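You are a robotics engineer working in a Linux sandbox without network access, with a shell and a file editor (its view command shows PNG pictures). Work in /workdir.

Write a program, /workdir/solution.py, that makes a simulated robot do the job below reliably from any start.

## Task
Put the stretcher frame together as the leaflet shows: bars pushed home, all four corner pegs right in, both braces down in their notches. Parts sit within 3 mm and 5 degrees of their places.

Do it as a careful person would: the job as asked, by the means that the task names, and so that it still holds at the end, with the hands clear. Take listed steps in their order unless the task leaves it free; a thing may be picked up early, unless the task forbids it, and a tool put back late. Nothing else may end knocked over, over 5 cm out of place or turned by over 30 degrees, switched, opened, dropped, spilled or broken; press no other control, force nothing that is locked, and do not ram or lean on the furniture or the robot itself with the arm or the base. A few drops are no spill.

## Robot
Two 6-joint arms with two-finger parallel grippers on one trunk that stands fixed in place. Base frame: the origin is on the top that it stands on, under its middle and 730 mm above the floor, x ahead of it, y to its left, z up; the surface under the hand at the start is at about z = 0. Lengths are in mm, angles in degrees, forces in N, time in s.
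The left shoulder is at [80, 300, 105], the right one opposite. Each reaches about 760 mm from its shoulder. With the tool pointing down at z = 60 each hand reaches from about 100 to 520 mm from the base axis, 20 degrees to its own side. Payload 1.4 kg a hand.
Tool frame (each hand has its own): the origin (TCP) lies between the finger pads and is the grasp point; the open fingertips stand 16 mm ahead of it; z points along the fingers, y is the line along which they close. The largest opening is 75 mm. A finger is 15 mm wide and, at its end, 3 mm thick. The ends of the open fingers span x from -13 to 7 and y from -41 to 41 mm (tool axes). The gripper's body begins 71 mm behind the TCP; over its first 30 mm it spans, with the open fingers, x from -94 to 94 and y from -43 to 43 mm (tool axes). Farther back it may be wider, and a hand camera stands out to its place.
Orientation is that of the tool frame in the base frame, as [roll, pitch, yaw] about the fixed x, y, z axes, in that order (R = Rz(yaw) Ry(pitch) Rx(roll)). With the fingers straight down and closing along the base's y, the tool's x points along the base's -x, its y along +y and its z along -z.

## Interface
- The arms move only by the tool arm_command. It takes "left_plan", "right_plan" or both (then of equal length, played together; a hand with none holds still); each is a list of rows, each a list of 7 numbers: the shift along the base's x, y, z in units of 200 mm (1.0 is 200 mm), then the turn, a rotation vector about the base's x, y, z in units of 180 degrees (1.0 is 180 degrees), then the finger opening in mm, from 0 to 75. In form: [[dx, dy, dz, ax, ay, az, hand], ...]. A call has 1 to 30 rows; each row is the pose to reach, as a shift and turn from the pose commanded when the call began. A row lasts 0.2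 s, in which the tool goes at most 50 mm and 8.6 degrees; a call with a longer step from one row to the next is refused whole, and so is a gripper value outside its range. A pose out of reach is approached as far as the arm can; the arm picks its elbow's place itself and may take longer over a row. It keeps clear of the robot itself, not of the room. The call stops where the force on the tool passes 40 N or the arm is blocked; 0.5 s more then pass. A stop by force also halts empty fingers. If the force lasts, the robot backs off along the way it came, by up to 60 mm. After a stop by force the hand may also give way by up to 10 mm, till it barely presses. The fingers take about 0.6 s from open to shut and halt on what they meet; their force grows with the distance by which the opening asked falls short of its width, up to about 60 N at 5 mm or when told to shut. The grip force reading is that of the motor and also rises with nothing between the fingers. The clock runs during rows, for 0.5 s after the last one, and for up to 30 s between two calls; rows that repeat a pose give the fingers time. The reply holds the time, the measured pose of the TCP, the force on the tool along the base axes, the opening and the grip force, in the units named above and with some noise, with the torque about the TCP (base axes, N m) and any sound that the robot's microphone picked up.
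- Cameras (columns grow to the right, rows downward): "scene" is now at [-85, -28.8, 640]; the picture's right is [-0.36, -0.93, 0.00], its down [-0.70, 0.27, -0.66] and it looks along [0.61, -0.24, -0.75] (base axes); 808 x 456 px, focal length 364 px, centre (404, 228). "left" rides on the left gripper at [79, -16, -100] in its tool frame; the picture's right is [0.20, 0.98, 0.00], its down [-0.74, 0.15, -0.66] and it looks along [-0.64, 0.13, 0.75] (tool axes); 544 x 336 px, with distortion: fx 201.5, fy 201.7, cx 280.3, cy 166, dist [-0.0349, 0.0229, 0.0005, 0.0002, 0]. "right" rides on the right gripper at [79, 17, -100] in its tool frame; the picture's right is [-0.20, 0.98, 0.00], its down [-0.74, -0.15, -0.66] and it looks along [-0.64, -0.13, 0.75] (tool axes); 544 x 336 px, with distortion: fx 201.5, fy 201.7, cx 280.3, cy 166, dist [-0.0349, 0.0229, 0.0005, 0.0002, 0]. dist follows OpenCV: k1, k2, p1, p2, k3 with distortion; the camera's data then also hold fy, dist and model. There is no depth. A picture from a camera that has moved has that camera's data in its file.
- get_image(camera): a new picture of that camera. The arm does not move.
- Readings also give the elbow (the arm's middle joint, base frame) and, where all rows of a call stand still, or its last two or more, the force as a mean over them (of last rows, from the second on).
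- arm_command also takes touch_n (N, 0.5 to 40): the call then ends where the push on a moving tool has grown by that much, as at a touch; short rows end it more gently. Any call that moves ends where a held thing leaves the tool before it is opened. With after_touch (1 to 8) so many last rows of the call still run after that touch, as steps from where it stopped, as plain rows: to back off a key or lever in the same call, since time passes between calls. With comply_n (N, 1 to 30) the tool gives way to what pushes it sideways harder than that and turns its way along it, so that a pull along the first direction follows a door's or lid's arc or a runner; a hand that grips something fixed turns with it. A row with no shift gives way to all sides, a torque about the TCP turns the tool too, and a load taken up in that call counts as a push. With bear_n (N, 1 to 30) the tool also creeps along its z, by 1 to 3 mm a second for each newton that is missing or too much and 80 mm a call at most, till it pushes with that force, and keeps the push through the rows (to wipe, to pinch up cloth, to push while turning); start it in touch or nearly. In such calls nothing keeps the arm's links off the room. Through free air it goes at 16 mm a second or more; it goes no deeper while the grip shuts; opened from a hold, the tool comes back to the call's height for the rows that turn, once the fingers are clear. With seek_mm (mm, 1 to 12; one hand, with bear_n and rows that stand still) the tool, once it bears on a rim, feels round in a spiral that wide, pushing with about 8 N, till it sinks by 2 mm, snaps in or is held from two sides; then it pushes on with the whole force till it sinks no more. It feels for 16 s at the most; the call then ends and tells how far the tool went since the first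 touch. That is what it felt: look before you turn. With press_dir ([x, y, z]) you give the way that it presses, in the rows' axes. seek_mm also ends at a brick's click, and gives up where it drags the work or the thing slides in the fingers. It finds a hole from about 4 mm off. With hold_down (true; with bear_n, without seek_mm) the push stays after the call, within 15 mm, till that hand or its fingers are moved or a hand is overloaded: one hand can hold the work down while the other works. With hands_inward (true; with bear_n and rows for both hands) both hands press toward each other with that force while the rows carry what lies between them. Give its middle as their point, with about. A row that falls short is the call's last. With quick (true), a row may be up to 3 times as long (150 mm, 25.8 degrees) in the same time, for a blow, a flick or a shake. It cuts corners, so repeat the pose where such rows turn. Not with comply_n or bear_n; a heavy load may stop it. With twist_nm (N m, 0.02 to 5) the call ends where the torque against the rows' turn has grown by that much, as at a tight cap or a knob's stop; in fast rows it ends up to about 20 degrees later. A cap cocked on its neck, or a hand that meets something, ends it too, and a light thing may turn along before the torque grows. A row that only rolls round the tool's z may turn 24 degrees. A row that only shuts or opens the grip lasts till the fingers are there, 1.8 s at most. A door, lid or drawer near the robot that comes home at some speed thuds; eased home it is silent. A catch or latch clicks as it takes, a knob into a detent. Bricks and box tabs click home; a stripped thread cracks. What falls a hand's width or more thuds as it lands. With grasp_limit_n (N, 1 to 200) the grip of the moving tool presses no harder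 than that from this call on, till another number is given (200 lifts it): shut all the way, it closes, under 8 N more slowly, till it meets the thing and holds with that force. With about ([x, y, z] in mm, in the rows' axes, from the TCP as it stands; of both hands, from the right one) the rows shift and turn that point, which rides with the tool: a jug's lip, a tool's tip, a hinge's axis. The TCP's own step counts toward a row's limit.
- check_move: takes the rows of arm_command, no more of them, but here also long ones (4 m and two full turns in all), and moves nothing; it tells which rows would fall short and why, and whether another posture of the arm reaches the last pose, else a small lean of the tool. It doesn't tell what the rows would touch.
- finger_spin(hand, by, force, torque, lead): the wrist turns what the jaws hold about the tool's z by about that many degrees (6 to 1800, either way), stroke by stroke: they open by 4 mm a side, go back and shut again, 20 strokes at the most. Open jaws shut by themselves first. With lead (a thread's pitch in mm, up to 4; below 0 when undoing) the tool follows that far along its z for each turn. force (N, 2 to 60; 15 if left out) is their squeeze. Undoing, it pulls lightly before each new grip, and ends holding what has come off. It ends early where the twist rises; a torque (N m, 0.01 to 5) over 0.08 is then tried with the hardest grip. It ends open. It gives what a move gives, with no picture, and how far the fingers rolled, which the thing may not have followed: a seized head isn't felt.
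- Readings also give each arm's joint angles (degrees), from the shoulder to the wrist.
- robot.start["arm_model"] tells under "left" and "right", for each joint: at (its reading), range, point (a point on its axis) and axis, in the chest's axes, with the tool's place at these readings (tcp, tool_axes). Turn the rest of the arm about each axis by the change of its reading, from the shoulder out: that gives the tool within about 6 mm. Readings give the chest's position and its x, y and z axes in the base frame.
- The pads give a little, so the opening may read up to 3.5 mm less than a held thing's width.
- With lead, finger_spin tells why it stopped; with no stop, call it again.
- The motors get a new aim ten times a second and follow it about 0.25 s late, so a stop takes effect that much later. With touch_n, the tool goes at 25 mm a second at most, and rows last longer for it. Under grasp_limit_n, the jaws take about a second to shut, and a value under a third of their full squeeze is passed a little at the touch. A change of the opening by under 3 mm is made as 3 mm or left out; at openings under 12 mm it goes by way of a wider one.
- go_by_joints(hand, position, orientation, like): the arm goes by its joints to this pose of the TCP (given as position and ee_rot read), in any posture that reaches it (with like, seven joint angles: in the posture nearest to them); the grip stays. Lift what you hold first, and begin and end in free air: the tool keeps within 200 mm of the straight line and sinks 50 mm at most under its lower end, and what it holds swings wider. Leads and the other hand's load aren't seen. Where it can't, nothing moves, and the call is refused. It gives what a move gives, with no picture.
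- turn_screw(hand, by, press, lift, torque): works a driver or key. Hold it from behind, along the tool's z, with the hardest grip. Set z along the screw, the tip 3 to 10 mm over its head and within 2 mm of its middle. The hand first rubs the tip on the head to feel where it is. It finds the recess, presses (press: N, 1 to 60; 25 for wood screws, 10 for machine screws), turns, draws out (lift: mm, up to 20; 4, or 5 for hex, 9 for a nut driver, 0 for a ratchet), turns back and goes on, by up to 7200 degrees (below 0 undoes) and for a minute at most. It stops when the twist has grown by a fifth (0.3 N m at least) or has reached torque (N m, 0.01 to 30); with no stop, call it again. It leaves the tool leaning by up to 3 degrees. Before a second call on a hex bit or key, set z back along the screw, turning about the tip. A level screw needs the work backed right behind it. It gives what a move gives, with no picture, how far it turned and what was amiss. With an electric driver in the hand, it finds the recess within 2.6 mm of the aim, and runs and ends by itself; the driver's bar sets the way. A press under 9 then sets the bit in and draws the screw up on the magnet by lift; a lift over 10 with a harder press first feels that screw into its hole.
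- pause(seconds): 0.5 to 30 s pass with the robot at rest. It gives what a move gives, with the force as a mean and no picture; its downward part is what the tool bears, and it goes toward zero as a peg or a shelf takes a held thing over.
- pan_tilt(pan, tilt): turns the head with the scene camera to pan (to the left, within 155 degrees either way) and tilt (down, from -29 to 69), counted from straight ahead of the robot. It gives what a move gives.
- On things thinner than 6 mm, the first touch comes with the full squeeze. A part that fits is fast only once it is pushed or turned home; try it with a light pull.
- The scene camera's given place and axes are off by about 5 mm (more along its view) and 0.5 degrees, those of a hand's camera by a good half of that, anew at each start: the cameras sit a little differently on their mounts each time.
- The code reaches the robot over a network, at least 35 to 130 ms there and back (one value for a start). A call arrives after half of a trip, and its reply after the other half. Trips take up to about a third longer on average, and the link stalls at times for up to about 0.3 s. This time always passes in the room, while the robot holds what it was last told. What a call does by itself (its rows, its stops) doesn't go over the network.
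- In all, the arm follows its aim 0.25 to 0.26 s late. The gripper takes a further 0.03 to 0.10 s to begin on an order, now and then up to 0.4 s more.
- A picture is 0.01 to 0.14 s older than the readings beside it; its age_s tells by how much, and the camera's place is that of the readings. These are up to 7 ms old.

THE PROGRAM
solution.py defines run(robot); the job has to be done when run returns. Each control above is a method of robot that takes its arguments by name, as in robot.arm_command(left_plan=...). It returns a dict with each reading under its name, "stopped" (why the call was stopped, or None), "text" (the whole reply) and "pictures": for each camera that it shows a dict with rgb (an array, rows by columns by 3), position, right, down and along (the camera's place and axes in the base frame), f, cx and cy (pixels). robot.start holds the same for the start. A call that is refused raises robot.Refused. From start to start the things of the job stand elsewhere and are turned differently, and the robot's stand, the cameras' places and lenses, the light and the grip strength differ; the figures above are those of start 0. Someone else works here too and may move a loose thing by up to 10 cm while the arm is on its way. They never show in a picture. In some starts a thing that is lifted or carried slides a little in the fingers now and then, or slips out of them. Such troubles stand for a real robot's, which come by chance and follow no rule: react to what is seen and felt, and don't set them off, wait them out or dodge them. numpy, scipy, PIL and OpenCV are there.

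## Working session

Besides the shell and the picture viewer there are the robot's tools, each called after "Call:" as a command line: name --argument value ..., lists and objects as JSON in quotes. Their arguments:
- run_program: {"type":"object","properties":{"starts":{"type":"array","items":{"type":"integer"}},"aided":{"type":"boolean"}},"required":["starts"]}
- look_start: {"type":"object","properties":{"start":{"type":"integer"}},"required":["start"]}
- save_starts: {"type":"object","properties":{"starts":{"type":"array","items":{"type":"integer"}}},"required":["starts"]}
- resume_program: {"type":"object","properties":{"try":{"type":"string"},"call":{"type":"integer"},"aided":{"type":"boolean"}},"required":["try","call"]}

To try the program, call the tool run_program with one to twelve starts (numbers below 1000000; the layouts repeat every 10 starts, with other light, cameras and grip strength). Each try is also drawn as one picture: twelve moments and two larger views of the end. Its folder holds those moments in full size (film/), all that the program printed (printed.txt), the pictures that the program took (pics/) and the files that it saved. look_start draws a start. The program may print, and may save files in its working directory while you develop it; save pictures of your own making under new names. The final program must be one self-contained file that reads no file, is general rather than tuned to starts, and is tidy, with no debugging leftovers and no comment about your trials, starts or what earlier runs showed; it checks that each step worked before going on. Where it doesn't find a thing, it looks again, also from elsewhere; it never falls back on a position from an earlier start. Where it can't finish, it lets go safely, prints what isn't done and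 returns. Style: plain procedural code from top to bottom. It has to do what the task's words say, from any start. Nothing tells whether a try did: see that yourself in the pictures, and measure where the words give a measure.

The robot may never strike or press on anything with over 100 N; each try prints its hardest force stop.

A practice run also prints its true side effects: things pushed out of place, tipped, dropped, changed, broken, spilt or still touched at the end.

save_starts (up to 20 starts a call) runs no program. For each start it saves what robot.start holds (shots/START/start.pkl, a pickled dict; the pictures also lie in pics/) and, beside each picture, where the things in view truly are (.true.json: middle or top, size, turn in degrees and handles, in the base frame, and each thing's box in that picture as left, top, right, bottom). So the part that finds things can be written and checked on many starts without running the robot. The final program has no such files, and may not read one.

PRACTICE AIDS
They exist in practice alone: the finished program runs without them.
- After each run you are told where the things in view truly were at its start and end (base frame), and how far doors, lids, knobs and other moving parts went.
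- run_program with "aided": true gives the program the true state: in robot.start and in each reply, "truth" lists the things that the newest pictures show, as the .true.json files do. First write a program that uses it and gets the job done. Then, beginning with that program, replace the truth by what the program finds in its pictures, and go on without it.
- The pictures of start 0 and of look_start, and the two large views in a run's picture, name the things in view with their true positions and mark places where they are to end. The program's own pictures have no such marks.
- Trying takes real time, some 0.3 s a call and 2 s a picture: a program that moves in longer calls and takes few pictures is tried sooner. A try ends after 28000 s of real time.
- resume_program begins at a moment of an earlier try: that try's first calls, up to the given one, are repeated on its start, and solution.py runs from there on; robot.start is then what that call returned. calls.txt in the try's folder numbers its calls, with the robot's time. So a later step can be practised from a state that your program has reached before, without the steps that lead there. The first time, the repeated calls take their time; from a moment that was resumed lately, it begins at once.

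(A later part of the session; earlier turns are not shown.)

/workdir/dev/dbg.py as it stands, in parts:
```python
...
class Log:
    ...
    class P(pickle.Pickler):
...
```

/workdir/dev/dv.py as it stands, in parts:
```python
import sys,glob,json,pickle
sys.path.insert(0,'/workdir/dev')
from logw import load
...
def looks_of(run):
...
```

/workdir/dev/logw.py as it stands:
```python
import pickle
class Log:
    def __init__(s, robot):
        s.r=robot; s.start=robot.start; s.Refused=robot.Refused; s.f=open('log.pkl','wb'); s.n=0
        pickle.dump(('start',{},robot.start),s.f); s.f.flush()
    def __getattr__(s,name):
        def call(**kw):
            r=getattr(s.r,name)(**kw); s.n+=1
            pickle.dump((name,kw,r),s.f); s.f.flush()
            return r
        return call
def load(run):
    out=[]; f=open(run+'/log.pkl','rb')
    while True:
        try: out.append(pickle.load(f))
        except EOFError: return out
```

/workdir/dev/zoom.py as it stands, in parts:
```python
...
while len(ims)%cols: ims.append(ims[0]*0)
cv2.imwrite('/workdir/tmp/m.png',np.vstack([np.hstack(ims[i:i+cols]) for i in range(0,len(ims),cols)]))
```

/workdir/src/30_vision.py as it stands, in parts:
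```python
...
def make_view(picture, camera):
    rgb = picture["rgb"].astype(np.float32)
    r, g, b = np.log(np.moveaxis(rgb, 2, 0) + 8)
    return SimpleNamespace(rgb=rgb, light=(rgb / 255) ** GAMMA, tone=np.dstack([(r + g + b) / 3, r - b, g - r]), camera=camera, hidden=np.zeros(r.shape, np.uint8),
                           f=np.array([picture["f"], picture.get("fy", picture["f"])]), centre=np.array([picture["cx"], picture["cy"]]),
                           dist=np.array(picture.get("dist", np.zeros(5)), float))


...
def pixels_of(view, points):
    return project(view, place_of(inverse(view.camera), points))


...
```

Call:
run_program --starts '[60,61,62,63,64,66,67,68,69,70,75,45]'

```text
start 60: the program ran to its end; ended at 819 s after 483 calls; force stops 0; side effects: none; picture: runs/031_start60/film.png
truly, at the start (base frame, mm): long stretcher bar middle [250.0, -305.0, 23.0], turned 90.0 degrees; long stretcher bar middle [375.0, -680.0, 23.0], turned -179.0 degrees; short stretcher bar middle [385.0, -530.0, 23.0], turned 88.0 degrees; short stretcher bar middle [365.0, -80.0, 23.0], turned 92.0 degrees; short cross brace middle [375.0, -605.0, 18.0], turned 180.0 degrees; long cross brace middle [375.0, -5.0, 18.0], turned 180.0 degrees; corner peg middle [460.0, 80.0, 32.0], turned 90.0 degrees; corner peg middle [410.0, 80.0, 32.0], turned 90.0 degrees; corner peg middle [360.0, 80.0, 32.0], turned 90.0 degrees; corner peg middle [310.0, 80.0, 32.0], turned 90.0 degrees; leaflet middle [17.0, -629.0, 133.0], turned 89.0 degrees; peg holder middle [385.0, 80.0, 24.0], turned 90.0 degrees; work board middle [375.0, -305.0, 6.0], turned 90.0 degrees
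truly, at the end (base frame, mm): long stretcher bar middle [250.0, -307.0, 23.0], turned 90.0 degrees; long stretcher bar middle [454.0, -306.0, 23.0], turned 90.0 degrees; short stretcher bar middle [352.0, -438.0, 23.0], turned 90.0 degrees; short stretcher bar middle [351.0, -174.0, 23.0], turned 90.0 degrees; short cross brace middle [352.0, -307.0, 28.0], turned -180.0 degrees; long cross brace middle [352.0, -307.0, 28.0], turned 90.0 degrees; corner peg middle [455.0, -438.0, 30.0], turned 29.0 degrees; corner peg middle [453.0, -174.0, 30.0], turned 60.0 degrees; corner peg middle [251.0, -438.0, 30.0], turned 4.0 degrees; corner peg middle [250.0, -174.0, 30.0], turned 69.0 degrees; peg holder middle [388.0, 79.0, 24.0], turned 90.0 degrees; work board middle [375.0, -305.0, 6.0], turned 90.0 degrees; leaflet middle [17.0, -629.0, 133.0], turned 89.0 degrees
[482] The frame is together.

start 61: the program ran to its end; ended at 834 s after 503 calls; force stops 0; side effects: none; picture: runs/031_start61/film.png
truly, at the start (base frame, mm): long stretcher bar middle [251.0, -314.0, 23.0], turned 89.0 degrees; long stretcher bar middle [369.0, -691.0, 23.0], turned 180.0 degrees; short stretcher bar middle [382.0, -542.0, 23.0], turned 87.0 degrees; short stretcher bar middle [371.0, -91.0, 23.0], turned 91.0 degrees; short cross brace middle [371.0, -616.0, 18.0], turned 179.0 degrees; long cross brace middle [382.0, -16.0, 18.0], turned 179.0 degrees; corner peg middle [469.0, 67.0, 32.0], turned 89.0 degrees; corner peg middle [419.0, 68.0, 32.0], turned 89.0 degrees; corner peg middle [369.0, 69.0, 32.0], turned 89.0 degrees; corner peg middle [319.0, 70.0, 32.0], turned 89.0 degrees; work board middle [376.0, -316.0, 6.0], turned 89.0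 degrees; peg holder middle [394.0, 68.0, 24.0], turned 89.0 degrees
truly, at the end (base frame, mm): long stretcher bar middle [251.0, -317.0, 23.0], turned 89.0 degrees; long stretcher bar middle [455.0, -321.0, 23.0], turned 89.0 degrees; short stretcher bar middle [351.0, -451.0, 23.0], turned 89.0 degrees; short stretcher bar middle [355.0, -187.0, 23.0], turned 89.0 degrees; short cross brace middle [353.0, -320.0, 28.0], turned 179.0 degrees; long cross brace middle [353.0, -320.0, 28.0], turned 89.0 degrees; corner peg middle [453.0, -453.0, 30.0], turned 25.0 degrees; corner peg middle [458.0, -189.0, 30.0], turned 64.0 degrees; corner peg middle [249.0, -449.0, 30.0], turned 3.0 degrees; corner peg middle [254.0, -185.0, 30.0], turned 71.0 degrees; peg holder middle [394.0, 72.0, 24.0], turned 88.0 degrees; work board middle [376.0, -316.0, 6.0], turned 89.0 degrees; leaflet middle [24.0, -613.0, 133.0], turned 89.0 degrees
[502] The frame is together.

start 62: the program ran to its end; ended at 1060 s after 635 calls; force stops 0; side effects: none; picture: runs/031_start62/film.png
truly, at the start (base frame, mm): long stretcher bar middle [254.0, -312.0, 23.0], turned 90.0 degrees; long stretcher bar middle [382.0, -686.0, 23.0], turned -179.0 degrees; short stretcher bar middle [391.0, -536.0, 23.0], turned 88.0 degrees; short stretcher bar middle [368.0, -86.0, 23.0], turned 92.0 degrees; short cross brace middle [381.0, -611.0, 18.0], turned -180.0 degrees; long cross brace middle [377.0, -11.0, 18.0], turned -180.0 degrees; corner peg middle [462.0, 75.0, 32.0], turned 90.0 degrees; corner peg middle [412.0, 75.0, 32.0], turned 90.0 degrees; corner peg middle [362.0, 74.0, 32.0], turned 90.0 degrees; corner peg middle [312.0, 74.0, 32.0],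 turned 90.0 degrees; work board middle [379.0, -311.0, 6.0], turned 90.0 degrees; peg holder middle [387.0, 74.0, 24.0], turned 90.0 degrees
truly, at the end (base frame, mm): long stretcher bar middle [250.0, -311.0, 23.0], turned 89.0 degrees; long stretcher bar middle [454.0, -313.0, 23.0], turned 89.0 degrees; short stretcher bar middle [351.0, -444.0, 23.0], turned 89.0 degrees; short stretcher bar middle [354.0, -180.0, 23.0], turned 89.0 degrees; short cross brace middle [353.0, -312.0, 28.0], turned 179.0 degrees; long cross brace middle [353.0, -313.0, 28.0], turned 89.0 degrees; corner peg middle [452.0, -445.0, 30.0], turned 28.0 degrees; corner peg middle [456.0, -181.0, 30.0], turned 57.0 degrees; corner peg middle [248.0, -443.0, 30.0], turned 3.0 degrees; corner peg middle [252.0, -179.0, 30.0], turned 74.0 degrees; peg holder middle [387.0, 74.0, 24.0], turned 89.0 degrees; work board middle [379.0, -311.0, 6.0], turned 90.0 degrees; leaflet middle [45.0, -623.0, 133.0], turned 84.0 degrees
[137] Trouble: the long bar isn't where it was
[142] found B [ 385.  -676.7 -177.7] -> [ 421.1 -641.1 -177.6]
[634] The frame is together.

start 63: the program ran to its end; ended at 951 s after 586 calls; force stops 0; side effects: none; picture: runs/031_start63/film.png
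truly, at the start (base frame, mm): long stretcher bar middle [250.0, -305.0, 23.0], turned 90.0 degrees; long stretcher bar middle [375.0, -680.0, 23.0], turned -179.0 degrees; short stretcher bar middle [385.0, -530.0, 23.0], turned 88.0 degrees; short stretcher bar middle [365.0, -80.0, 23.0], turned 92.0 degrees; short cross brace middle [375.0, -605.0, 18.0], turned 180.0 degrees; long cross brace middle [375.0, -5.0, 18.0], turned 180.0 degrees; corner peg middle [460.0, 80.0, 32.0], turned 90.0 degrees; corner peg middle [410.0, 80.0, 32.0], turned 90.0 degrees; corner peg middle [360.0, 80.0, 32.0], turned 90.0 degrees; corner peg middle [310.0, 80.0, 32.0], turned 90.0 degrees; work board middle [375.0, -305.0, 6.0], turned 90.0 degrees; peg holder middle [385.0, 80.0, 24.0], turned 90.0 degrees
truly, at the end (base frame, mm): long stretcher bar middle [248.0, -310.0, 23.0], turned 90.0 degrees; long stretcher bar middle [452.0, -308.0, 23.0], turned 90.0 degrees; short stretcher bar middle [351.0, -441.0, 23.0], turned 90.0 degrees; short stretcher bar middle [349.0, -177.0, 23.0], turned 90.0 degrees; short cross brace middle [350.0, -309.0, 28.0], turned -180.0 degrees; long cross brace middle [350.0, -310.0, 28.0], turned 90.0 degrees; corner peg middle [453.0, -440.0, 30.0], turned 27.0 degrees; corner peg middle [452.0, -176.0, 30.0], turned 61.0 degrees; corner peg middle [249.0, -441.0, 30.0], turned 2.0 degrees; corner peg middle [248.0, -178.0, 30.0], turned 75.0 degrees; peg holder middle [386.0, 81.0, 24.0], turned 91.0 degrees; work board middle [375.0, -305.0, 6.0], turned 90.0 degrees; leaflet middle [65.0, -661.0, 133.0], turned 95.0 degrees
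[585] The frame is together.

start 64: the program ran to its end; ended at 779 s after 470 calls; force stops 0; side effects: none; picture: runs/031_start64/film.png
truly, at the start (base frame, mm): long stretcher bar middle [250.0, -305.0, 23.0], turned 90.0 degrees; long stretcher bar middle [375.0, -680.0, 23.0], turned -179.0 degrees; short stretcher bar middle [385.0, -530.0, 23.0], turned 88.0 degrees; short stretcher bar middle [365.0, -80.0, 23.0], turned 92.0 degrees; short cross brace middle [375.0, -605.0, 18.0], turned 180.0 degrees; long cross brace middle [375.0, -5.0, 18.0], turned 180.0 degrees; corner peg middle [460.0, 80.0, 32.0], turned 90.0 degrees; corner peg middle [410.0, 80.0, 32.0], turned 90.0 degrees; corner peg middle [360.0, 80.0, 32.0], turned 90.0 degrees; corner peg middle [310.0, 80.0, 32.0], turned 90.0 degrees; work board middle [375.0, -305.0, 6.0], turned 90.0 degrees; peg holder middle [385.0, 80.0, 24.0], turned 90.0 degrees
truly, at the end (base frame, mm): long stretcher bar middle [250.0, -307.0, 23.0], turned 90.0 degrees; long stretcher bar middle [454.0, -306.0, 23.0], turned 90.0 degrees; short stretcher bar middle [352.0, -439.0, 23.0], turned 90.0 degrees; short stretcher bar middle [351.0, -175.0, 23.0], turned 90.0 degrees; short cross brace middle [352.0, -307.0, 28.0], turned -180.0 degrees; long cross brace middle [352.0, -307.0, 28.0], turned 90.0 degrees; corner peg middle [454.0, -438.0, 30.0], turned 26.0 degrees; corner peg middle [454.0, -174.0, 30.0], turned 60.0 degrees; corner peg middle [250.0, -439.0, 30.0], turned 1.0 degrees; corner peg middle [250.0, -175.0, 30.0], turned 67.0 degrees; peg holder middle [387.0, 82.0, 24.0], turned 90.0 degrees; work board middle [375.0, -305.0, 6.0], turned 90.0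 degrees; leaflet middle [23.0, -642.0, 133.0], turned 96.0 degrees
[469] The frame is together.

start 66: the program ran to its end; ended at 1012 s after 589 calls; force stops 0; side effects: none; picture: runs/031_start66/film.png
truly, at the start (base frame, mm): long stretcher bar middle [249.0, -296.0, 23.0], turned 91.0 degrees; long stretcher bar middle [380.0, -669.0, 23.0], turned -178.0 degrees; short stretcher bar middle [387.0, -519.0, 23.0], turned 89.0 degrees; short stretcher bar middle [360.0, -69.0, 23.0], turned 93.0 degrees; short cross brace middle [379.0, -594.0, 18.0], turned -179.0 degrees; long cross brace middle [369.0, 6.0, 18.0], turned -179.0 degrees; corner peg middle [452.0, 93.0, 32.0], turned 91.0 degrees; corner peg middle [402.0, 92.0, 32.0], turned 91.0 degrees; corner peg middle [352.0, 91.0, 32.0], turned 91.0 degrees; corner peg middle [302.0, 90.0, 32.0], turned 91.0 degrees; work board middle [374.0, -294.0, 6.0], turned 91.0 degrees; peg holder middle [377.0, 91.0, 24.0], turned 91.0 degrees
truly, at the end (base frame, mm): long stretcher bar middle [248.0, -296.0, 23.0], turned 91.0 degrees; long stretcher bar middle [452.0, -294.0, 23.0], turned 91.0 degrees; short stretcher bar middle [351.0, -427.0, 23.0], turned 91.0 degrees; short stretcher bar middle [348.0, -163.0, 23.0], turned 91.0 degrees; short cross brace middle [349.0, -295.0, 28.0], turned -180.0 degrees; long cross brace middle [350.0, -296.0, 28.0], turned 91.0 degrees; corner peg middle [453.0, -426.0, 30.0], turned 27.0 degrees; corner peg middle [450.0, -162.0, 30.0], turned 62.0 degrees; corner peg middle [249.0, -428.0, 30.0], turned 4.0 degrees; corner peg middle [246.0, -164.0, 30.0], turned 73.0 degrees; peg holder middle [380.0, 94.0, 24.0],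 turned 90.0 degrees; work board middle [374.0, -294.0, 6.0], turned 91.0 degrees; leaflet middle [39.0, -645.0, 133.0], turned 84.0 degrees
[588] The frame is together.

start 67: the program ran to its end; ended at 1093 s after 652 calls; force stops 0; side effects: none; picture: runs/031_start67/film.png
truly, at the start (base frame, mm): long stretcher bar middle [247.0, -304.0, 23.0], turned 90.0 degrees; long stretcher bar middle [372.0, -679.0, 23.0], turned -179.0 degrees; short stretcher bar middle [382.0, -529.0, 23.0], turned 88.0 degrees; short stretcher bar middle [363.0, -79.0, 23.0], turned 92.0 degrees; short cross brace middle [372.0, -604.0, 18.0], turned 180.0 degrees; long cross brace middle [373.0, -4.0, 18.0], turned 180.0 degrees; corner peg middle [458.0, 80.0, 32.0], turned 90.0 degrees; corner peg middle [408.0, 81.0, 32.0], turned 90.0 degrees; corner peg middle [358.0, 81.0, 32.0], turned 90.0 degrees; corner peg middle [308.0, 81.0, 32.0], turned 90.0 degrees; leaflet middle [29.0, -624.0, 133.0], turned 78.0 degrees; peg holder middle [383.0, 81.0, 24.0], turned 90.0 degrees; work board middle [372.0, -304.0, 6.0], turned 90.0 degrees
truly, at the end (base frame, mm): long stretcher bar middle [246.0, -307.0, 23.0], turned 91.0 degrees; long stretcher bar middle [450.0, -305.0, 23.0], turned 91.0 degrees; short stretcher bar middle [349.0, -438.0, 23.0], turned 91.0 degrees; short stretcher bar middle [346.0, -174.0, 23.0], turned 91.0 degrees; short cross brace middle [347.0, -306.0, 28.0], turned -179.0 degrees; long cross brace middle [347.0, -307.0, 28.0], turned 91.0 degrees; corner peg middle [451.0, -437.0, 30.0], turned 18.0 degrees; corner peg middle [448.0, -173.0, 30.0], turned 47.0 degrees; corner peg middle [247.0, -439.0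, 30.0], turned 4.0 degrees; corner peg middle [244.0, -175.0, 30.0], turned 66.0 degrees; peg holder middle [387.0, 78.0, 24.0], turned 88.0 degrees; work board middle [372.0, -304.0, 6.0], turned 90.0 degrees; leaflet middle [29.0, -624.0, 133.0], turned 78.0 degrees
[651] The frame is together.

start 68: the program ran to its end; ended at 1021 s after 609 calls; force stops 0; side effects: none; picture: runs/031_start68/film.png
truly, at the start (base frame, mm): long stretcher bar middle [296.0, -297.0, 23.0], turned 90.0 degrees; long stretcher bar middle [424.0, -671.0, 23.0], turned -179.0 degrees; short stretcher bar middle [433.0, -521.0, 23.0], turned 88.0 degrees; short stretcher bar middle [410.0, -71.0, 23.0], turned 92.0 degrees; short cross brace middle [424.0, -596.0, 18.0], turned -180.0 degrees; long cross brace middle [419.0, 4.0, 18.0], turned -180.0 degrees; corner peg middle [503.0, 89.0, 32.0], turned 90.0 degrees; corner peg middle [453.0, 89.0, 32.0], turned 90.0 degrees; corner peg middle [403.0, 89.0, 32.0], turned 90.0 degrees; corner peg middle [353.0, 88.0, 32.0], turned 90.0 degrees; leaflet middle [65.0, -634.0, 133.0], turned 94.0 degrees; peg holder middle [428.0, 89.0, 24.0], turned 90.0 degrees; work board middle [421.0, -296.0, 6.0], turned 90.0 degrees; tape measure middle [-145.0, -885.0, 33.0], turned -70.0 degrees
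truly, at the end (base frame, mm): long stretcher bar middle [271.0, -300.0, 23.0], turned 90.0 degrees; long stretcher bar middle [475.0, -299.0, 23.0], turned 90.0 degrees; short stretcher bar middle [374.0, -431.0, 23.0], turned 90.0 degrees; short stretcher bar middle [372.0, -167.0, 23.0], turned 90.0 degrees; short cross brace middle [373.0, -300.0, 28.0], turned -180.0 degrees; long cross brace middle [373.0, -300.0, 28.0], turned 90.0 degrees; corner peg middle [476.0, -431.0, 30.0], turned 34.0 degrees; corner peg middle [474.0, -166.0, 30.0], turned 64.0 degrees; corner peg middle [272.0, -432.0, 30.0], turned 12.0 degrees; corner peg middle [270.0, -167.0, 30.0], turned 74.0 degrees; peg holder middle [431.0, 90.0, 24.0], turned 90.0 degrees; leaflet middle [65.0, -634.0, 133.0], turned 94.0 degrees; work board middle [421.0, -296.0, 6.0], turned 90.0 degrees
[608] The frame is together.

start 69: the program ran to its end; ended at 1069 s after 633 calls; force stops 0; side effects: none; picture: runs/031_start69/film.png
truly, at the start (base frame, mm): long stretcher bar middle [250.0, -305.0, 23.0], turned 90.0 degrees; long stretcher bar middle [375.0, -680.0, 23.0], turned -179.0 degrees; short stretcher bar middle [385.0, -530.0, 23.0], turned 88.0 degrees; short stretcher bar middle [365.0, -80.0, 23.0], turned 92.0 degrees; short cross brace middle [375.0, -605.0, 18.0], turned 180.0 degrees; long cross brace middle [375.0, -5.0, 18.0], turned 180.0 degrees; corner peg middle [460.0, 80.0, 32.0], turned 90.0 degrees; corner peg middle [410.0, 80.0, 32.0], turned 90.0 degrees; corner peg middle [360.0, 80.0, 32.0], turned 90.0 degrees; corner peg middle [310.0, 80.0, 32.0], turned 90.0 degrees; leaflet middle [45.0, -662.0, 133.0], turned 88.0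 degrees; peg holder middle [385.0, 80.0, 24.0], turned 90.0 degrees; work board middle [375.0, -305.0, 6.0], turned 90.0 degrees
truly, at the end (base frame, mm): long stretcher bar middle [251.0, -306.0, 23.0], turned 90.0 degrees; long stretcher bar middle [456.0, -306.0, 23.0], turned 90.0 degrees; short stretcher bar middle [354.0, -438.0, 23.0], turned 90.0 degrees; short stretcher bar middle [353.0, -174.0, 23.0], turned 90.0 degrees; short cross brace middle [354.0, -307.0, 28.0], turned -180.0 degrees; long cross brace middle [354.0, -307.0, 28.0], turned 90.0 degrees; corner peg middle [456.0, -438.0, 30.0], turned 26.0 degrees; corner peg middle [455.0, -174.0, 30.0], turned 58.0 degrees; corner peg middle [252.0, -439.0, 30.0], turned 14.0 degrees; corner peg middle [251.0, -174.0, 30.0], turned 73.0 degrees; peg holder middle [387.0, 80.0, 24.0], turned 90.0 degrees; work board middle [375.0, -305.0, 6.0], turned 90.0 degrees; leaflet middle [45.0, -662.0, 133.0], turned 88.0 degrees
[16] Trouble: the short bar isn't where it was
[21] found S0 [360.9 -80.2   1.9] -> [ 411.7 -114.2    3.2]
[632] The frame is together.

start 70: the program ran to its end; ended at 1153 s after 693 calls; force stops 0; side effects: none; picture: runs/031_start70/film.png
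truly, at the start (base frame, mm): long stretcher bar middle [250.0, -305.0, 23.0], turned 90.0 degrees; long stretcher bar middle [375.0, -680.0, 23.0], turned -179.0 degrees; short stretcher bar middle [385.0, -530.0, 23.0], turned 88.0 degrees; short stretcher bar middle [365.0, -80.0, 23.0], turned 92.0 degrees; short cross brace middle [375.0, -605.0, 18.0], turned 180.0 degrees; long cross brace middle [375.0, -5.0, 18.0], turned 180.0 degrees; corner peg middle [460.0, 80.0, 32.0], turned 90.0 degrees; corner peg middle [410.0, 80.0, 32.0], turned 90.0 degrees; corner peg middle [360.0, 80.0, 32.0], turned 90.0 degrees; corner peg middle [310.0, 80.0, 32.0], turned 90.0 degrees; leaflet middle [17.0, -629.0, 133.0], turned 89.0 degrees; peg holder middle [385.0, 80.0, 24.0], turned 90.0 degrees; work board middle [375.0, -305.0, 6.0], turned 90.0 degrees
truly, at the end (base frame, mm): long stretcher bar middle [248.0, -307.0, 23.0], turned 90.0 degrees; long stretcher bar middle [452.0, -305.0, 23.0], turned 90.0 degrees; short stretcher bar middle [351.0, -438.0, 23.0], turned 90.0 degrees; short stretcher bar middle [349.0, -174.0, 23.0], turned 90.0 degrees; short cross brace middle [350.0, -306.0, 28.0], turned -180.0 degrees; long cross brace middle [350.0, -307.0, 28.0], turned 90.0 degrees; corner peg middle [453.0, -437.0, 30.0], turned 27.0 degrees; corner peg middle [451.0, -173.0, 30.0], turned 62.0 degrees; corner peg middle [249.0, -438.0, 30.0], turned 3.0 degrees; corner peg middle [247.0, -174.0, 30.0], turned 68.0 degrees; peg holder middle [391.0, 77.0, 24.0], turned 89.0 degrees; work board middle [375.0, -305.0, 6.0], turned 90.0 degrees; leaflet middle [17.0, -629.0, 133.0], turned 89.0 degrees
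[692] The frame is together.

start 75: the program crashed; ended at 2302 s after 1397 calls; force stops 0; side effects: str holder is still touched; picture: runs/031_start75/film.png
truly, at the start (base frame, mm): long stretcher bar middle [306.0, -292.0, 23.0], turned 90.0 degrees; long stretcher bar middle [433.0, -666.0, 23.0], turned -179.0 degrees; short stretcher bar middle [442.0, -516.0, 23.0], turned 88.0 degrees; short stretcher bar middle [419.0, -66.0, 23.0], turned 92.0 degrees; short cross brace middle [433.0, -591.0, 18.0], turned -180.0 degrees; long cross brace middle [428.0, 9.0, 18.0], turned -180.0 degrees; corner peg middle [513.0, 94.0, 32.0], turned 90.0 degrees; corner peg middle [463.0, 94.0, 32.0], turned 90.0 degrees; corner peg middle [413.0, 93.0, 32.0], turned 90.0 degrees; corner peg middle [363.0, 93.0, 32.0], turned 90.0 degrees; leaflet middle [83.0, -636.0, 133.0], turned 101.0 degrees; peg holder middle [438.0, 94.0, 24.0], turned 90.0 degrees; work board middle [431.0, -291.0, 6.0], turned 90.0 degrees
truly, at the end (base frame, mm): long stretcher bar middle [272.0, -289.0, 23.0], turned 90.0 degrees; long stretcher bar middle [476.0, -287.0, 23.0], turned 90.0 degrees; short stretcher bar middle [375.0, -420.0, 23.0], turned 91.0 degrees; short stretcher bar middle [373.0, -156.0, 23.0], turned 91.0 degrees; short cross brace middle [433.0, -591.0, 18.0], turned -180.0 degrees; long cross brace middle [428.0, 9.0, 18.0], turned -180.0 degrees; corner peg middle [516.0, 94.0, 32.0], turned 90.0 degrees; corner peg middle [475.0, -155.0, 30.0], turned 64.0 degrees; corner peg middle [274.0, -421.0, 30.0], turned 16.0 degrees; corner peg middle [272.0, -157.0, 30.0], turned 75.0 degrees; peg holder middle [441.0, 95.0,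 24.0], turned 90.0 degrees; work board middle [431.0, -291.0, 6.0], turned 90.0 degrees
[515] Trouble: a corner peg isn't in
[550] Trouble: a corner peg isn't in
[620] Trouble: a corner peg isn't in
[676] Trouble: a corner peg isn't in
[732] Trouble: a corner peg isn't in
[816] Trouble: a corner peg isn't in
[869] Trouble: a corner peg isn't in
[1005] Trouble: a corner peg isn't in
[1056] Trouble: a corner peg isn't in
[1105] Trouble: the hand doesn't get to where it should
[1218] Trouble: a corner peg isn't in
[1274] Trouble: a corner peg isn't in
time cap

start 45: the program ran to its end; ended at 1150 s after 716 calls; force stops 0; side effects: none; picture: runs/031_start45/film.png
truly, at the start (base frame, mm): long stretcher bar middle [306.0, -292.0, 23.0], turned 90.0 degrees; long stretcher bar middle [433.0, -666.0, 23.0], turned -179.0 degrees; short stretcher bar middle [442.0, -516.0, 23.0], turned 88.0 degrees; short stretcher bar middle [419.0, -66.0, 23.0], turned 92.0 degrees; short cross brace middle [433.0, -591.0, 18.0], turned -180.0 degrees; long cross brace middle [428.0, 9.0, 18.0], turned -180.0 degrees; corner peg middle [513.0, 94.0, 32.0], turned 90.0 degrees; corner peg middle [463.0, 94.0, 32.0], turned 90.0 degrees; corner peg middle [413.0, 93.0, 32.0], turned 90.0 degrees; corner peg middle [363.0, 93.0, 32.0], turned 90.0 degrees; leaflet middle [83.0, -636.0, 133.0], turned 101.0 degrees; peg holder middle [438.0, 94.0, 24.0], turned 90.0 degrees; work board middle [431.0, -291.0, 6.0], turned 90.0 degrees
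truly, at the end (base frame, mm): long stretcher bar middle [273.0, -294.0, 23.0], turned 90.0 degrees; long stretcher bar middle [477.0, -294.0, 23.0], turned 90.0 degrees; short stretcher bar middle [375.0, -426.0, 23.0], turned 90.0 degrees; short stretcher bar middle [374.0, -161.0, 23.0], turned 90.0 degrees; short cross brace middle [374.0, -294.0, 28.0], turned -180.0 degrees; long cross brace middle [374.0, -295.0, 28.0], turned 90.0 degrees; corner peg middle [477.0, -425.0, 30.0], turned 38.0 degrees; corner peg middle [476.0, -161.0, 30.0], turned 66.0 degrees; corner peg middle [274.0, -426.0, 30.0], turned 16.0 degrees; corner peg middle [272.0, -162.0, 30.0], turned 75.0 degrees; peg holder middle [440.0, 95.0, 24.0], turned 89.0 degrees; leaflet middle [83.0, -636.0, 133.0], turned 101.0 degrees; work board middle [431.0, -291.0, 6.0], turned 90.0 degrees
[66] Trouble: the right arm stopped: what it held has slipped out
[71] found S0 [424.9 -70.    2.5] -> [ 420.3 -157.6    2.4]
[81] Trouble: the short bar isn't where it was
[86] found S0 [ 421.3 -157.7    2.2] -> [ 478.2 -220.2   -1.7]
[715] The frame is together.
```

```bash
cd /workdir && grep -v " look " runs/031_start75/looks.txt | cut -c1-220 | sed -n 1,140p
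```

```text
[14] STEP the first long bar isn't laid out
[66] STEP a short bar isn't home
[130] frame A [ 281.3 -291.5  -90.1] S0 [0.34, 1.6, 0.06]
[130] STEP a short bar isn't home
[212] frame A [ 281.2 -290.9  -90.1] S0 [0.4, 1.34, 0.11] S1 [-0.23, -2.2, -0.16]
[212] STEP the second long bar isn't home
[212] second [376.7 -48.5 -88.9] wide [ 507.6 -244.8]
[272] second [-0.5 41.9 -0.1] wide [1.1 2.4]
[300] frame A [ 281.1 -291.3  -90.1] S0 [0.37, 1.57, 0.11] S1 [-0.34, -1.87, -0.18] B [0.04, 7.11, -0.3]
[300] second [ 0.   7.1 -0.3] wide [1.8 2.1]
[319] frame A [ 281.1 -291.5  -90.1] S0 [0.16, 1.46, 0.15] S1 [-0.24, -1.88, -0.16] B [0.05, -0.1, -0.16]
[319] second [ 0.  -0.1 -0.2] wide [1.8 2.1]
[319] STEP a corner peg isn't in
[323] frame A [ 281.1 -291.5  -90.1] S0 [0.2, 1.39, 0.15] S1 [-0.22, -2.04, -0.16] B [0.12, -0.01, -0.15]
[323] gaps [1.1 1.8 1.8 2.2] [ 0.2  0.1 -0.2 -0.1] 0.1
[361] frame A [ 281.1 -291.   -90.1] S0 [0.24, 1.15, 0.13] S1 [-0.04, -0.22, -0.14] B [0.34, 0.17, -0.11]
[361] gaps [ 0.9  1.7 -0.   0.1] [ 0.2  0.2 -0.  -0. ] 0.3
[399] frame A [ 281.  -291.6  -90.1] S0 [-0.02, 0.1, 0.02] S1 [-0.05, -0.04, -0.15] B [-0.09, 0.3, -0.12]
[399] gaps [ 0.1  0.  -0.2  0.4] [-0.   0.6 -0.1  0.1] -0.1
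[399] peg tilt 15 48
[421] hover [ 0.5 -0.6  2.2]
[425] peg 15.9(5) 9.3(2) 3.0(2) -0.5(5)
[429] STEP a corner peg isn't in
[433] frame A [ 281.3 -291.   -90.2] S0 [0.03, 0.15, -0.09] S1 [-0.07, -0.07, -0.1] B [0.13, 0.21, -0.15]
[433] gaps [ 0.3  0.1 -0.1  0.1] [ 0.   0.5 -0.1 -0.1] 0.1
[433] peg tilt 24 48
[463] hover [-0.   0.2  2.9]
[467] peg 16.2(3) 10.1(2) 4.7(2) -0.5(2)
[471] STEP a corner peg isn't in
[475] frame A [ 281.4 -290.5  -90.1] S0 [0.07, -0.7, -0.36] S1 [0.01, -0.96, -0.27] B [1.28, 0.19, -0.1]
[475] gaps [-0.1 -0.1  0.5  0.2] [ 0.1  0.3  0.  -0. ] 1.3
[475] peg tilt 30 48
[500] hover [-0.1 -0.1  2.3]
[511] peg 18.9(3) 16.5(0) 15.3(1) 13.1(0) 10.1(-0) 8.7(1) 6.1(-1) 3.4(-1) 1.3(0) 1.3(0) 1.9(1)
[515] Trouble: a corner peg isn't in
[524] STEP a corner peg isn't in
[528] frame A [ 280.9 -291.6  -89.8] S0 [0.41, -0.99, -0.71] S1 [-0.13, -1.7, -0.73] B [2.64, 0.44, -0.12]
[528] gaps [0.3 0.4 0.4 0.4] [ 0.4  0.3 -0.1  0.3] 2.6
[528] peg tilt 15 48
[546] peg 2.0(-0) 2.1(2)
[550] Trouble: a corner peg isn't in
[559] STEP a corner peg isn't in
[563] frame A [ 280.8 -291.6  -89.8] S0 [1.34, -0.78, -0.54] S1 [-0.14, -1.67, -0.71] B [2.24, 0.9, -0.36]
[563] gaps [0.2 0.5 0.4 0.7] [ 1.3  0.4 -0.1  0.2] 2.2
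[594] frame A [ 279.6 -290.9  -89.9] S0 [0.3, -0.82, -0.6] S1 [0.02, -1.71, -0.67] B [2.45, 0.34, -0.14]
[594] gaps [0.2 0.6 0.5 0.5] [0.3 0.3 0.  0. ] 2.4
[594] peg tilt 15 48
[616] peg 2.7(3) 2.8(3)
[620] Trouble: a corner peg isn't in
[629] STEP a corner peg isn't in
[633] frame A [ 279.3 -291.6  -89.8] S0 [0.77, -0.76, -0.54] S1 [-0.03, -1.74, -0.64] B [2.34, 0.76, -0.22]
[633] gaps [0.2 0.6 0.6 0.5] [ 0.8  0.5 -0.   0.3] 2.3
[633] peg tilt 15 48
[672] peg 2.5(2) 2.6(2)
[676] Trouble: a corner peg isn't in
[685] STEP a corner peg isn't in
[689] frame A [ 279.4 -291.8  -89.8] S0 [1.47, -0.69, -0.53] S1 [-0.06, -1.67, -0.63] B [2.22, 1.23, -0.4]
[689] gaps [0.3 0.6 0.5 0.6] [ 1.5  0.7 -0.   0.4] 2.2
[707] frame A [ 279.2 -291.6  -89.9] S0 [0.31, -0.26, -0.42] S1 [-0.14, -1.42, -0.6] B [1.56, 0.33, -0.16]
[707] gaps [0.5 0.5 0.3 0.9] [ 0.3  0.4 -0.1  0.1] 1.6
[707] peg tilt 15 48
[728] peg 2.7(3) 2.7(3)
[732] Trouble: a corner peg isn't in
[741] STEP a corner peg isn't in
[745] frame A [ 279.3 -291.5  -89.9] S0 [0.89, -0.42, -0.39] S1 [-0.1, -1.68, -0.53] B [1.88, 0.89, -0.27]
[745] gaps [0.3 0.8 0.7 0.8] [ 0.9  0.6 -0.1  0.4] 1.9
[773] frame A [ 278.8 -291.1  -90. ] S0 [0.16, -0.39, -0.18] S1 [-0.07, -1.51, -0.43] B [1.41, 0.32, -0.12]
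[773] gaps [-0.1  0.7  0.7  0.9] [ 0.2  0.4 -0.1  0.1] 1.4
[773] peg tilt 15 48
[812] peg 2.9(0) 3.0(0)
[816] Trouble: a corner peg isn't in
[825] STEP a corner peg isn't in
[829] frame A [ 279.  -291.3  -90. ] S0 [1.43, -0.19, -0.18] S1 [-0.1, -1.45, -0.31] B [1.13, 1.15, -0.42]
[829] gaps [0.1 0.6 0.9 0.9] [ 1.4  0.7 -0.1  0.3] 1.1
[850] frame A [ 278.9 -291.1  -90.1] S0 [0.8, 0.07, -0.19] S1 [-0.17, -1.19, -0.35] B [0.84, 0.57, -0.29]
[850] gaps [0.4 0.6 0.6 1. ] [ 0.8  0.4 -0.2  0.1] 0.8
[850] peg tilt 15 48
[865] peg 2.4(7) 2.6(8)
[869] Trouble: a corner peg isn't in
[878] STEP a corner peg isn't in
[882] frame A [ 279.1 -291.1  -90.1] S0 [1.45, 0.08, 0.01] S1 [-0.12, -1.3, -0.25] B [0.66, 1.06, -0.44]
[882] gaps [0.1 0.7 0.9 1.1] [ 1.4  0.6 -0.1  0.1] 0.7
[939] frame A [ 278.7 -291.   -90.1] S0 [0.09, 0.4, 0.07] S1 [-0.08, -1.07, -0.23] B [0.17, 0.16, -0.06]
[939] gaps [0.3 0.7 0.6 1.3] [ 0.1  0.2 -0.1  0.1] 0.2
[973] frame A [ 278.7 -290.3  -90.2] S0 [0.08, 0.04, 0.04] S1 [-0.05, -0.53, -0.23] B [0.4, 0.35, -0.08]
[973] gaps [-0.   0.5  0.1  0.5] [ 0.1  0.4 -0.1  0.2] 0.4
[973] peg tilt 15 48
[1001] peg 2.6(2) 2.4(3)
[1005] Trouble: a corner peg isn't in
[1014] STEP a corner peg isn't in
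[1018] frame A [ 278.6 -290.8  -90.1] S0 [0.71, 0.07, 0.05] S1 [-0.07, -0.48, -0.18] B [0.42, 0.79, -0.25]
[1018] gaps [-0.   0.6  0.2  0.4] [ 0.7  0.7 -0.1  0.3] 0.4
[1018] peg tilt 15 48
[1052] peg 2.5(1) 2.6(3)
[1056] Trouble: a corner peg isn't in
[1065] STEP a corner peg isn't in
[1069] frame A [ 278.6 -291.   -90.1] S0 [1.42, 0.52, 0.24] S1 [-0.04, -0.47, -0.13] B [-0.29, 1.23, -0.41]
[1069] gaps [0.1 0.6 0.2 1. ] [ 1.4  0.7 -0.   0.3] -0.3
[1105] Trouble: the hand doesn't get to where it should
[1115] STEP a corner peg isn't in
[1119] frame A [ 278.6 -291.   -90.1] S0 [1.33, 0.43, 0.24] S1 [-0.07, -0.48, -0.15] B [-0.24, 1.15, -0.33]
[1119] gaps [-0.   0.6  0.2  1. ] [ 1.3  0.6 -0.1  0.5] -0.2
[1139] frame A [ 278.5 -291.   -90.2] S0 [0.14, 0.96, 0.15] S1 [-0.06, -0.19, -0.19] B [-0.78, 0.22, -0.08]
[1139] gaps [ 0.7  0.4 -0.2  1.3] [ 0.1  0.3 -0.1  0.1] -0.8
[1168] frame A [ 278.7 -290.1  -90.1] S0 [0.16, -0.01, 0.12] S1 [0.02, -0.19, -0.08] B [-0.05, 0.39, -0.09]
[1168] gaps [-0.2  0.1  0.   0.4] [0.1 0.4 0.  0.2] -0.0
[1168] peg tilt 15 48
[1214] peg 2.7(1) 2.7(1)
[1218] Trouble: a corner peg isn't in
[1227] STEP a corner peg isn't in
[1231] frame A [ 278.8 -290.6  -90.1] S0 [0.66, 0.57, 0.25] S1 [0.08, -0.17, -0.02] B [-0.4, 0.82, -0.25]
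[1231] gaps [0.1 0.6 0.1 0.6] [0.6 0.7 0.1 0.2] -0.4
[1231] peg tilt 15 48
[1270] peg 2.7(0) 2.7(2)
[1274] Trouble: a corner peg isn't in
[1283] STEP a corner peg isn't in
[1287] frame A [ 278.8 -290.7  -90.1] S0 [1.22, 0.54, 0.3] S1 [0.06, -0.24, -0.03] B [-0.46, 1.15, -0.38]
[1287] gaps [-0.   0.6  0.2  0.7] [1.2 0.8 0.  0.2] -0.5
[1310] frame A [ 278.3 -290.6  -90.1] S0 [0.22, 1.03, 0.1] S1 [-0.14, -0.14, -0.1] B [-0.63, 0.26, -0.17]
[1310] gaps [ 0.8  0.6 -0.   0.9] [ 0.2  0.4 -0.1  0. ] -0.6
[1310] peg tilt 15 48
[1328] peg 1.3(4) 1.2(3) 1.2(4)
[1332] STEP a corner peg isn't in
[1336] frame A [ 278.2 -290.6  -90.1] S0 [0.8, 1.09, 0.21] S1 [0.02, -0.03, -0.11] B [-1.18, 0.83, -0.37]
[1336] gaps [ 0.7  0.3 -0.2  1.4] [ 0.8  0.9  0.  -0.1] -1.2
[1351] frame A [ 277.9 -290.1  -90. ] S0 [0.88, 0.26, 0.15] S1 [-0.01, 0.03, 0.0] B [-0.53, 0.99, -0.31]
[1351] gaps [-0.  -0.  -0.   0.5] [ 0.9  0.8 -0.   0.3] -0.5
[1370] frame A [ 275.2 -290.9  -90.1] S0 [0.4, 0.95, 0.19] S1 [-0.12, 0.14, -0.03] B [-0.89, 0.49, -0.18]
[1370] gaps [ 0.6  0.4 -0.2  0.8] [ 0.4  0.5 -0.1  0.2] -0.9
[1370] peg tilt 39 48
```

```bash
cd /workdir && for r in runs/031_*; do echo $r; grep -h "lap \|second " $r/looks.txt | cut -c1-130; done
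```

```text
runs/031_start45
[265] STEP the second long bar isn't home
[265] second [377.1 -48.3 -89.2] wide [ 510.3 -245.3]
[323] second [-0.6 40.  -0.1] wide [2.1 1.9]
[348] second [ 0.3  6.7 -0. ] wide [3.4 1.2]
[364] second [ 0.1  0.1 -0.1] wide [3.3 1.4]
[658] front [ 1.1  0.4 -1.7  1.1 -0.6 -0.4] lap 1.13
[660] side [ 0.4  0.1 -0.4  0.4 -0.7 -0.2] lap 0.45
[675] lap 0.9 aside 5.0 hand 35
[693] front [-9.5  0.1  0.7 -9.6  0.3  8.4] lap 0.2
[712] front [ 0.1  0.2 -0.5  0.1 -0.3 -0.4] lap -0.83
[714] side [-0.   0.4 -0.7 -0.  -0.9 -0.2] lap -0.53
runs/031_start60
[148] STEP the second long bar isn't home
[148] second [375.4 -79.8 -89.1] wide [ 507.1 -243. ]
[191] second [-0.4 40.  -0. ] wide [1.3 2.1]
[206] second [-0.  -0.3  0. ] wide [1.3 2.5]
[425] front [ 0.7 -0.4 -0.4  0.7 -0.3 -0.8] lap 0.74
[427] side [ 0.7 -0.2 -0.3  0.7 -0.3 -0.7] lap 0.68
[441] lap 0.6 aside 4.9 hand -31
[464] front [-7.7  0.3  0.4 -7.9 -0.   8.8] lap 0.21
[479] front [ 0.4  0.4  0.2  0.4  0.7 -0.6] lap -0.83
[481] side [ 0.3  0.3  0.   0.3  0.5 -0.4] lap -0.39
runs/031_start61
[132] STEP the second long bar isn't home
[132] second [375.4 -78.4 -89. ] wide [ 506.4 -243.7]
[158] second [ 0.6 40.6  0. ] wide [1.9 0.9]
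[180] second [ 1.2 -0.1 -0. ] wide [2.4 0.8]
[419] front [ 3.3 -0.8 -1.   3.3 -0.6 -1.1] lap 3.27
[421] side [ 2.6 -0.5 -0.1  2.6 -0.6 -0.4] lap 2.56
[437] lap 2.12 aside 5.8 hand -31
[476] front [-6.4  0.1  0.5 -6.5  0.2  8.6] lap 0.08
[499] front [ 0.4  0.4 -0.2  0.4  0.8 -0.7] lap -0.45
[501] side [ 0.2  0.5 -0.2  0.2  0.6 -0.5] lap -0.03
runs/031_start62
[135] STEP the second long bar isn't home
[135] second [375.4 -79.4 -88.9] wide [ 505.4 -243.2]
[150] STEP the second long bar isn't home
[150] second [340.8 -43.5 -88.5] wide [ 470.2 -210.2]
[215] second [ 2.4 47.1 -0.8] wide [ 3.3 -0.1]
[248] second [-2.6  1.5  0.6] wide [2.  1.7]
[543] front [-0.5 -0.4 -0.7 -0.5 -1.1 -0.8] lap -0.5
[545] side [-0.7 -0.2 -0.2 -0.7 -1.  -0.9] lap -0.71
[566] lap -0.91 aside -5.0 hand 32
[608] front [-8.5  0.5  1.  -8.6  0.5  8.3] lap 0.29
[631] front [ 0.1  0.6 -0.4  0.1  0.5 -0.4] lap -1.74
[633] side [ 0.4  0.5 -0.2  0.4  0.6 -0.4] lap -0.71
runs/031_start63
[131] STEP the second long bar isn't home
[131] second [375.  -78.8 -88.9] wide [ 506.  -244.1]
[179] second [ 0.7 40.8 -0.4] wide [1.9 0.6]
[213] second [ 0.3 -0.2 -0. ] wide [1.8 1.4]
[472] front [ 1.4  0.2 -0.9  1.4 -0.3 -1. ] lap 1.36
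[474] side [ 0.7  0.   0.1  0.7 -0.5 -0.3] lap 0.72
[533] lap 0.97 aside 5.1 hand -33
[563] front [-8.1  0.2  0.5 -8.2  0.5  8.8] lap -0.17
[582] front [ 0.6 -0.2  0.3  0.6  0.8 -0.6] lap -0.92
[584] side [ 0.2 -0.1 -0.   0.2  0.5 -0.3] lap -0.41
runs/031_start64
[125] STEP the second long bar isn't home
[125] second [375.8 -79.4 -89.1] wide [ 506.9 -244.9]
[164] second [-0.2 40.2 -0.1] wide [1.2 0.5]
[181] second [-0.1  0.3  0.1] wide [1.1 1. ]
[399] front [ 2.5  0.  -0.8  2.5 -0.1 -1.4] lap 2.47
[401] side [ 1.6 -0.1  0.2  1.6 -0.4 -0.3] lap 1.59
[432] lap 1.51 aside 5.4 hand -31
[450] front [-6.8 -0.1  0.8 -6.9  0.3  8.6] lap 0.37
[466] front [ 0.7 -0.1  0.3  0.7  0.2 -0.6] lap 0.16
[468] side [ 0.4  0.   0.2  0.4  0.1 -0.4] lap 0.0
runs/031_start66
[156] STEP the second long bar isn't home
[156] second [375.9 -79.5 -89.1] wide [ 506.4 -244.4]
[209] second [ 0.9 42.5  0.1] wide [ 1.5 -0.2]
[235] second [ 0.8 -0.  -0.1] wide [1.6 0.5]
[514] front [ 3.7  0.3 -0.5  3.7 -0.3 -1. ] lap 3.71
[516] side [ 3.1  0.2  0.3  3.1 -0.1 -0.6] lap 3.09
[534] lap 2.89 aside 6.2 hand 30
[568] front [-6.3  0.6  0.7 -6.4  0.6  8.6] lap 2.48
[585] front [ 0.7  0.3  0.3  0.7  0.3 -0.7] lap 2.36
[587] side [ 0.5  0.3  0.2  0.5  0.1 -0.5] lap -0.17
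runs/031_start67
[149] STEP the second long bar isn't home
[149] second [375.7 -79.2 -89. ] wide [ 507.2 -244.8]
[186] second [-2.1 41.6  0.2] wide [-0.   2.2]
[209] second [-1.5  2.  -0. ] wide [0.4 2.2]
[233] second [-1.4 -0.3 -0.1] wide [0.4 2.3]
[545] front [ 0.2  0.6 -0.6  0.2 -0.8 -0.2] lap 0.16
[547] side [-0.   0.3  0.2 -0.  -0.7 -0.3] lap -0.01
[590] lap 0.27 aside 4.7 hand -31
[633] front [-6.  -0.2  1.  -6.2  0.2  8.9] lap 0.27
[648] front [ 0.6 -0.   0.5  0.6  0.5 -0.4] lap 0.06
[650] side [ 0.2  0.2  0.2  0.2  0.3 -0.2] lap 0.23
runs/031_start68
[227] STEP the second long bar isn't home
[227] second [376.6 -54.3 -89.3] wide [ 508.3 -243.9]
[282] second [ 2.8 40.9 -0.2] wide [ 4.  -1.2]
[301] second [2.6 3.5 0.2] wide [3.9 0.6]
[328] second [ 2.6  0.4 -0. ] wide [3.8 0.8]
[546] front [ 3.  -0.3 -1.3  3.  -1.1 -0.6] lap 3.03
[548] side [ 2.4 -0.2  0.   2.4 -0.6 -0.3] lap 2.37
[564] lap 2.44 aside 6.0 hand 32
[585] front [-9.6 -0.3  1.2 -9.7  0.5  8.5] lap 2.02
[605] front [ 0.4  0.2  0.3  0.4  1.  -0.4] lap 2.37
[607] side [ 0.2  0.4  0.1  0.2  1.  -0.4] lap 0.88
runs/031_start69
[170] STEP the second long bar isn't home
[170] second [375.4 -79.3 -89.1] wide [ 507.3 -243.3]
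[209] second [-0.7 41.5  0.4] wide [1.  2.3]
[262] second [-0.1  0.7  0.1] wide [2.  2.1]
[501] front [ 1.   0.3 -1.2  1.  -0.1 -0.3] lap 1.01
[503] side [ 0.4 -0.1  0.1  0.4 -0.2 -0.1] lap 0.44
[517] lap 0.49 aside 4.8 hand 32
[558] front [-7.6  0.4  8.2 -7.6  0.9  7.4] lap -0.41
[568] lap -0.24 aside -4.6 hand -32
[610] front [-6.8  0.9  0.6 -6.9  0.5  8.9] lap -1.12
[629] front [ 0.4  0.5  0.1  0.4  0.8 -0.3] lap -1.18
[631] side [ 0.2  0.7 -0.1  0.2  0.6 -0.2] lap -0.33
runs/031_start70
[211] STEP the second long bar isn't home
[211] second [375.4 -79.7 -89.1] wide [ 507.3 -243.4]
[261] second [ 0.1 41.   0. ] wide [1.9 1.3]
[301] second [ 0.2 -0.2 -0.1] wide [1.9 2.2]
[618] front [ 1.6 -0.6 -0.6  1.6 -0.4 -1. ] lap 1.6
[620] side [ 1.2 -0.4 -0.   1.2 -0.3 -0.6] lap 1.17
[647] lap 1.04 aside 5.1 hand -32
[670] front [-7.6  0.2  1.  -7.7  0.8  8.5] lap -0.13
[689] front [ 0.4  0.4  0.1  0.4  0.5 -0.4] lap -0.93
[691] side [ 0.1  0.6 -0.2  0.1  0.3 -0.1] lap -0.47
runs/031_start75
[212] STEP the second long bar isn't home
[212] second [376.7 -48.5 -88.9] wide [ 507.6 -244.8]
[272] second [-0.5 41.9 -0.1] wide [1.1 2.4]
[300] second [ 0.   7.1 -0.3] wide [1.8 2.1]
[319] second [ 0.  -0.1 -0.2] wide [1.8 2.1]
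```

```bash
cd /workdir && grep " look " runs/031_start75/looks.txt | awk -F'[][]' '$2>=500 && $2<=552' | cut -c1-200; cat dev/zoom.py; cat > dev/t34.py <<'EOF'
import sys; sys.path.insert(0,'/workdir/dev')
from dv import *
run=sys.argv[1]; name=sys.argv[2]; D=looks_of(run); T=[]
for n in map(int,sys.argv[3:]):
    r=D[n]; P={p['name']:p for p in r[3]}; view=make_view(r[1],r[2])
    c=pixels_of(view,P[name]['pose'][:3,3][None])[0]
    im=cv2.getRectSubPix(r[1]['rgb'],(70,70),tuple(map(float,c)))
    im=cv2.resize(im[:,:,::-1],None,fx=6,fy=6,interpolation=cv2.INTER_CUBIC)
    cv2.putText(im,f"{n} z={P[name]['pose'][2,3]-32.5:.1f}",(5,20),0,.6,(0,0,255),2); T.append(im)
while len(T)%4: T.append(0*T[0])
cv2.imwrite('tmp/m.png',np.vstack([np.hstack(T[i:i+4]) for i in range(0,len(T),4)]))
EOF
ls runs/031_start75/ov | awk -F. '$1>=1270 && $1<=1340' | tr '\n' ' '
```

```text
  [500] look [ 0.2 -0.2 -0.3  0.   0.1  0.1] B:258/1.0 S0:31/0.9 lb:146/1.0 h:41/1.0 p0:15/1.0 p1:19/1.0
  [515] look [ 1.1  0.6 -0.2 -0.   0.2  0.5] B:246/1.0 S0:38/0.8 lb:145/1.0 h:43/1.0 p0:14/1.0 p1:29/1.0
  [518] look [ 1.4 -1.1  2.1  0.2  0.1  0.3] bd:30/1.0 A:26/1.0 B:144/1.0 S0:57/1.0 lb:83/0.9 h:27/1.0 p1:20/1.0 p3:35/1.0
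  [520] look [ 0.3 -2.5  0.   0.   0.2 -0. ] bd:17/0.7 A:233/0.9 B:72/1.0 S0:76/1.0 S1:118/1.0 lb:167/0.9 sb:90/1.0 h:70/1.0 p2:37/1.0 p3:35/1.0
  [522] look [ 0.9 -2.  -0.1  0.1 -0.  -0.2] bd:62/1.0 A:92/0.9 B:148/1.0 S0:122/1.0 S1:82/0.9 sb:59/1.0 p1:31/1.0 p2:27/1.0
  [524] look [ 0.2 -1.1  0.2  0.5  0.3  0.1] bd:122/1.0 B:96/1.0 S1:62/1.0 sb:37/0.9
  [526] look [ 0.1 -0.3  0.3  0.2  0.2  0.1] bd:50/1.0 A:184/1.0 B:89/1.0 S0:143/1.0 S1:94/1.0 lb:23/1.0 sb:140/1.0 p1:18/1.0 p2:35/1.0 p3:14/1.0
  [528] look [ 1.1 -0.5  0.3  0.1 -0.  -0.1] bd:35/0.8 A:238/0.9 B:49/1.0 S0:103/1.0 S1:104/1.0 lb:139/1.0 sb:126/1.0 h:27/1.0 p1:16/1.0 p2:34/1.0 p3:36/1.0
  [530] look [ 1.5 -1.   0.5  0.1  0.1 -0. ] B:252/1.0 S0:48/1.0 lb:157/1.0 h:41/1.0 p0:22/1.0 p1:31/1.0
  [533] look [ 0.7 -0.5 -0.  -0.   0.1  0.1] B:252/1.0 S0:77/1.0 lb:154/0.9 h:38/1.0 p0:19/1.0 p1:31/1.0
  [535] look [ 0.2 -0.3  0.  -0.1  0.1  0. ] B:250/1.0 S0:82/1.0 lb:146/1.0 h:35/1.0 p0:16/1.0 p1:33/1.0
  [542] look [0.2 0.1 0.1 0.1 0.1 0.1] B:247/1.0 S0:89/1.0 lb:143/1.0 h:33/1.0 p0:16/1.0 p1:31/1.0
  [544] look [ 0.2 -0.1  0.1 -0.  -0.   0. ] B:250/1.0 S0:60/1.0 lb:143/1.0 h:32/1.0 p0:17/1.0 p1:17/1.0
  [550] look [-0.3 -0.3 -0.6  0.1  0.1 -0.1] B:251/1.0 S0:49/1.0 lb:159/1.0 h:42/1.0 p0:22/1.0 p1:31/1.0
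import sys,pickle,cv2,numpy as np
run=sys.argv[1]; x0,y0,x1,y1,s,cols=map(int,sys.argv[2].split(',')); want=list(map(int,sys.argv[3:]))
f=open(run+'/looks.pkl','rb'); D={}
while True:
    try: r=pickle.load(f); D[r[0]]=r
    except EOFError: break
ims=[]
for n in want:
    im=cv2.imdecode(D[n][1]['rgb'],1)[y0:y1,x0:x1,::-1]; im=(255*(im/255)**.65).astype(np.uint8)
    im=cv2.resize(im,None,fx=s,fy=s,interpolation=cv2.INTER_CUBIC); cv2.putText(im,str(n),(4,18),0,.6,(0,0,255),2); ims.append(im)
while len(ims)%cols: ims.append(ims[0]*0)
cv2.imwrite('/workdir/tmp/m.png',np.vstack([np.hstack(ims[i:i+cols]) for i in range(0,len(ims),cols)]))
1274.jpg 1277.jpg 1279.jpg 1281.jpg 1283.jpg 1285.jpg 1287.jpg 1289.jpg 1295.jpg 1297.jpg 1303.jpg 1308.jpg 1310.jpg 1312.jpg 1314.jpg 1316.jpg 1323.jpg 1325.jpg 1332.jpg 1334.jpg 1336.jpg 1338.jpg 1340.jpg 
```

```bash
cd /workdir && python3 dev/t34.py runs/031_start75 p1 515 530 542 550 1274 1312 1323 1332
```

```text
(no output)
```

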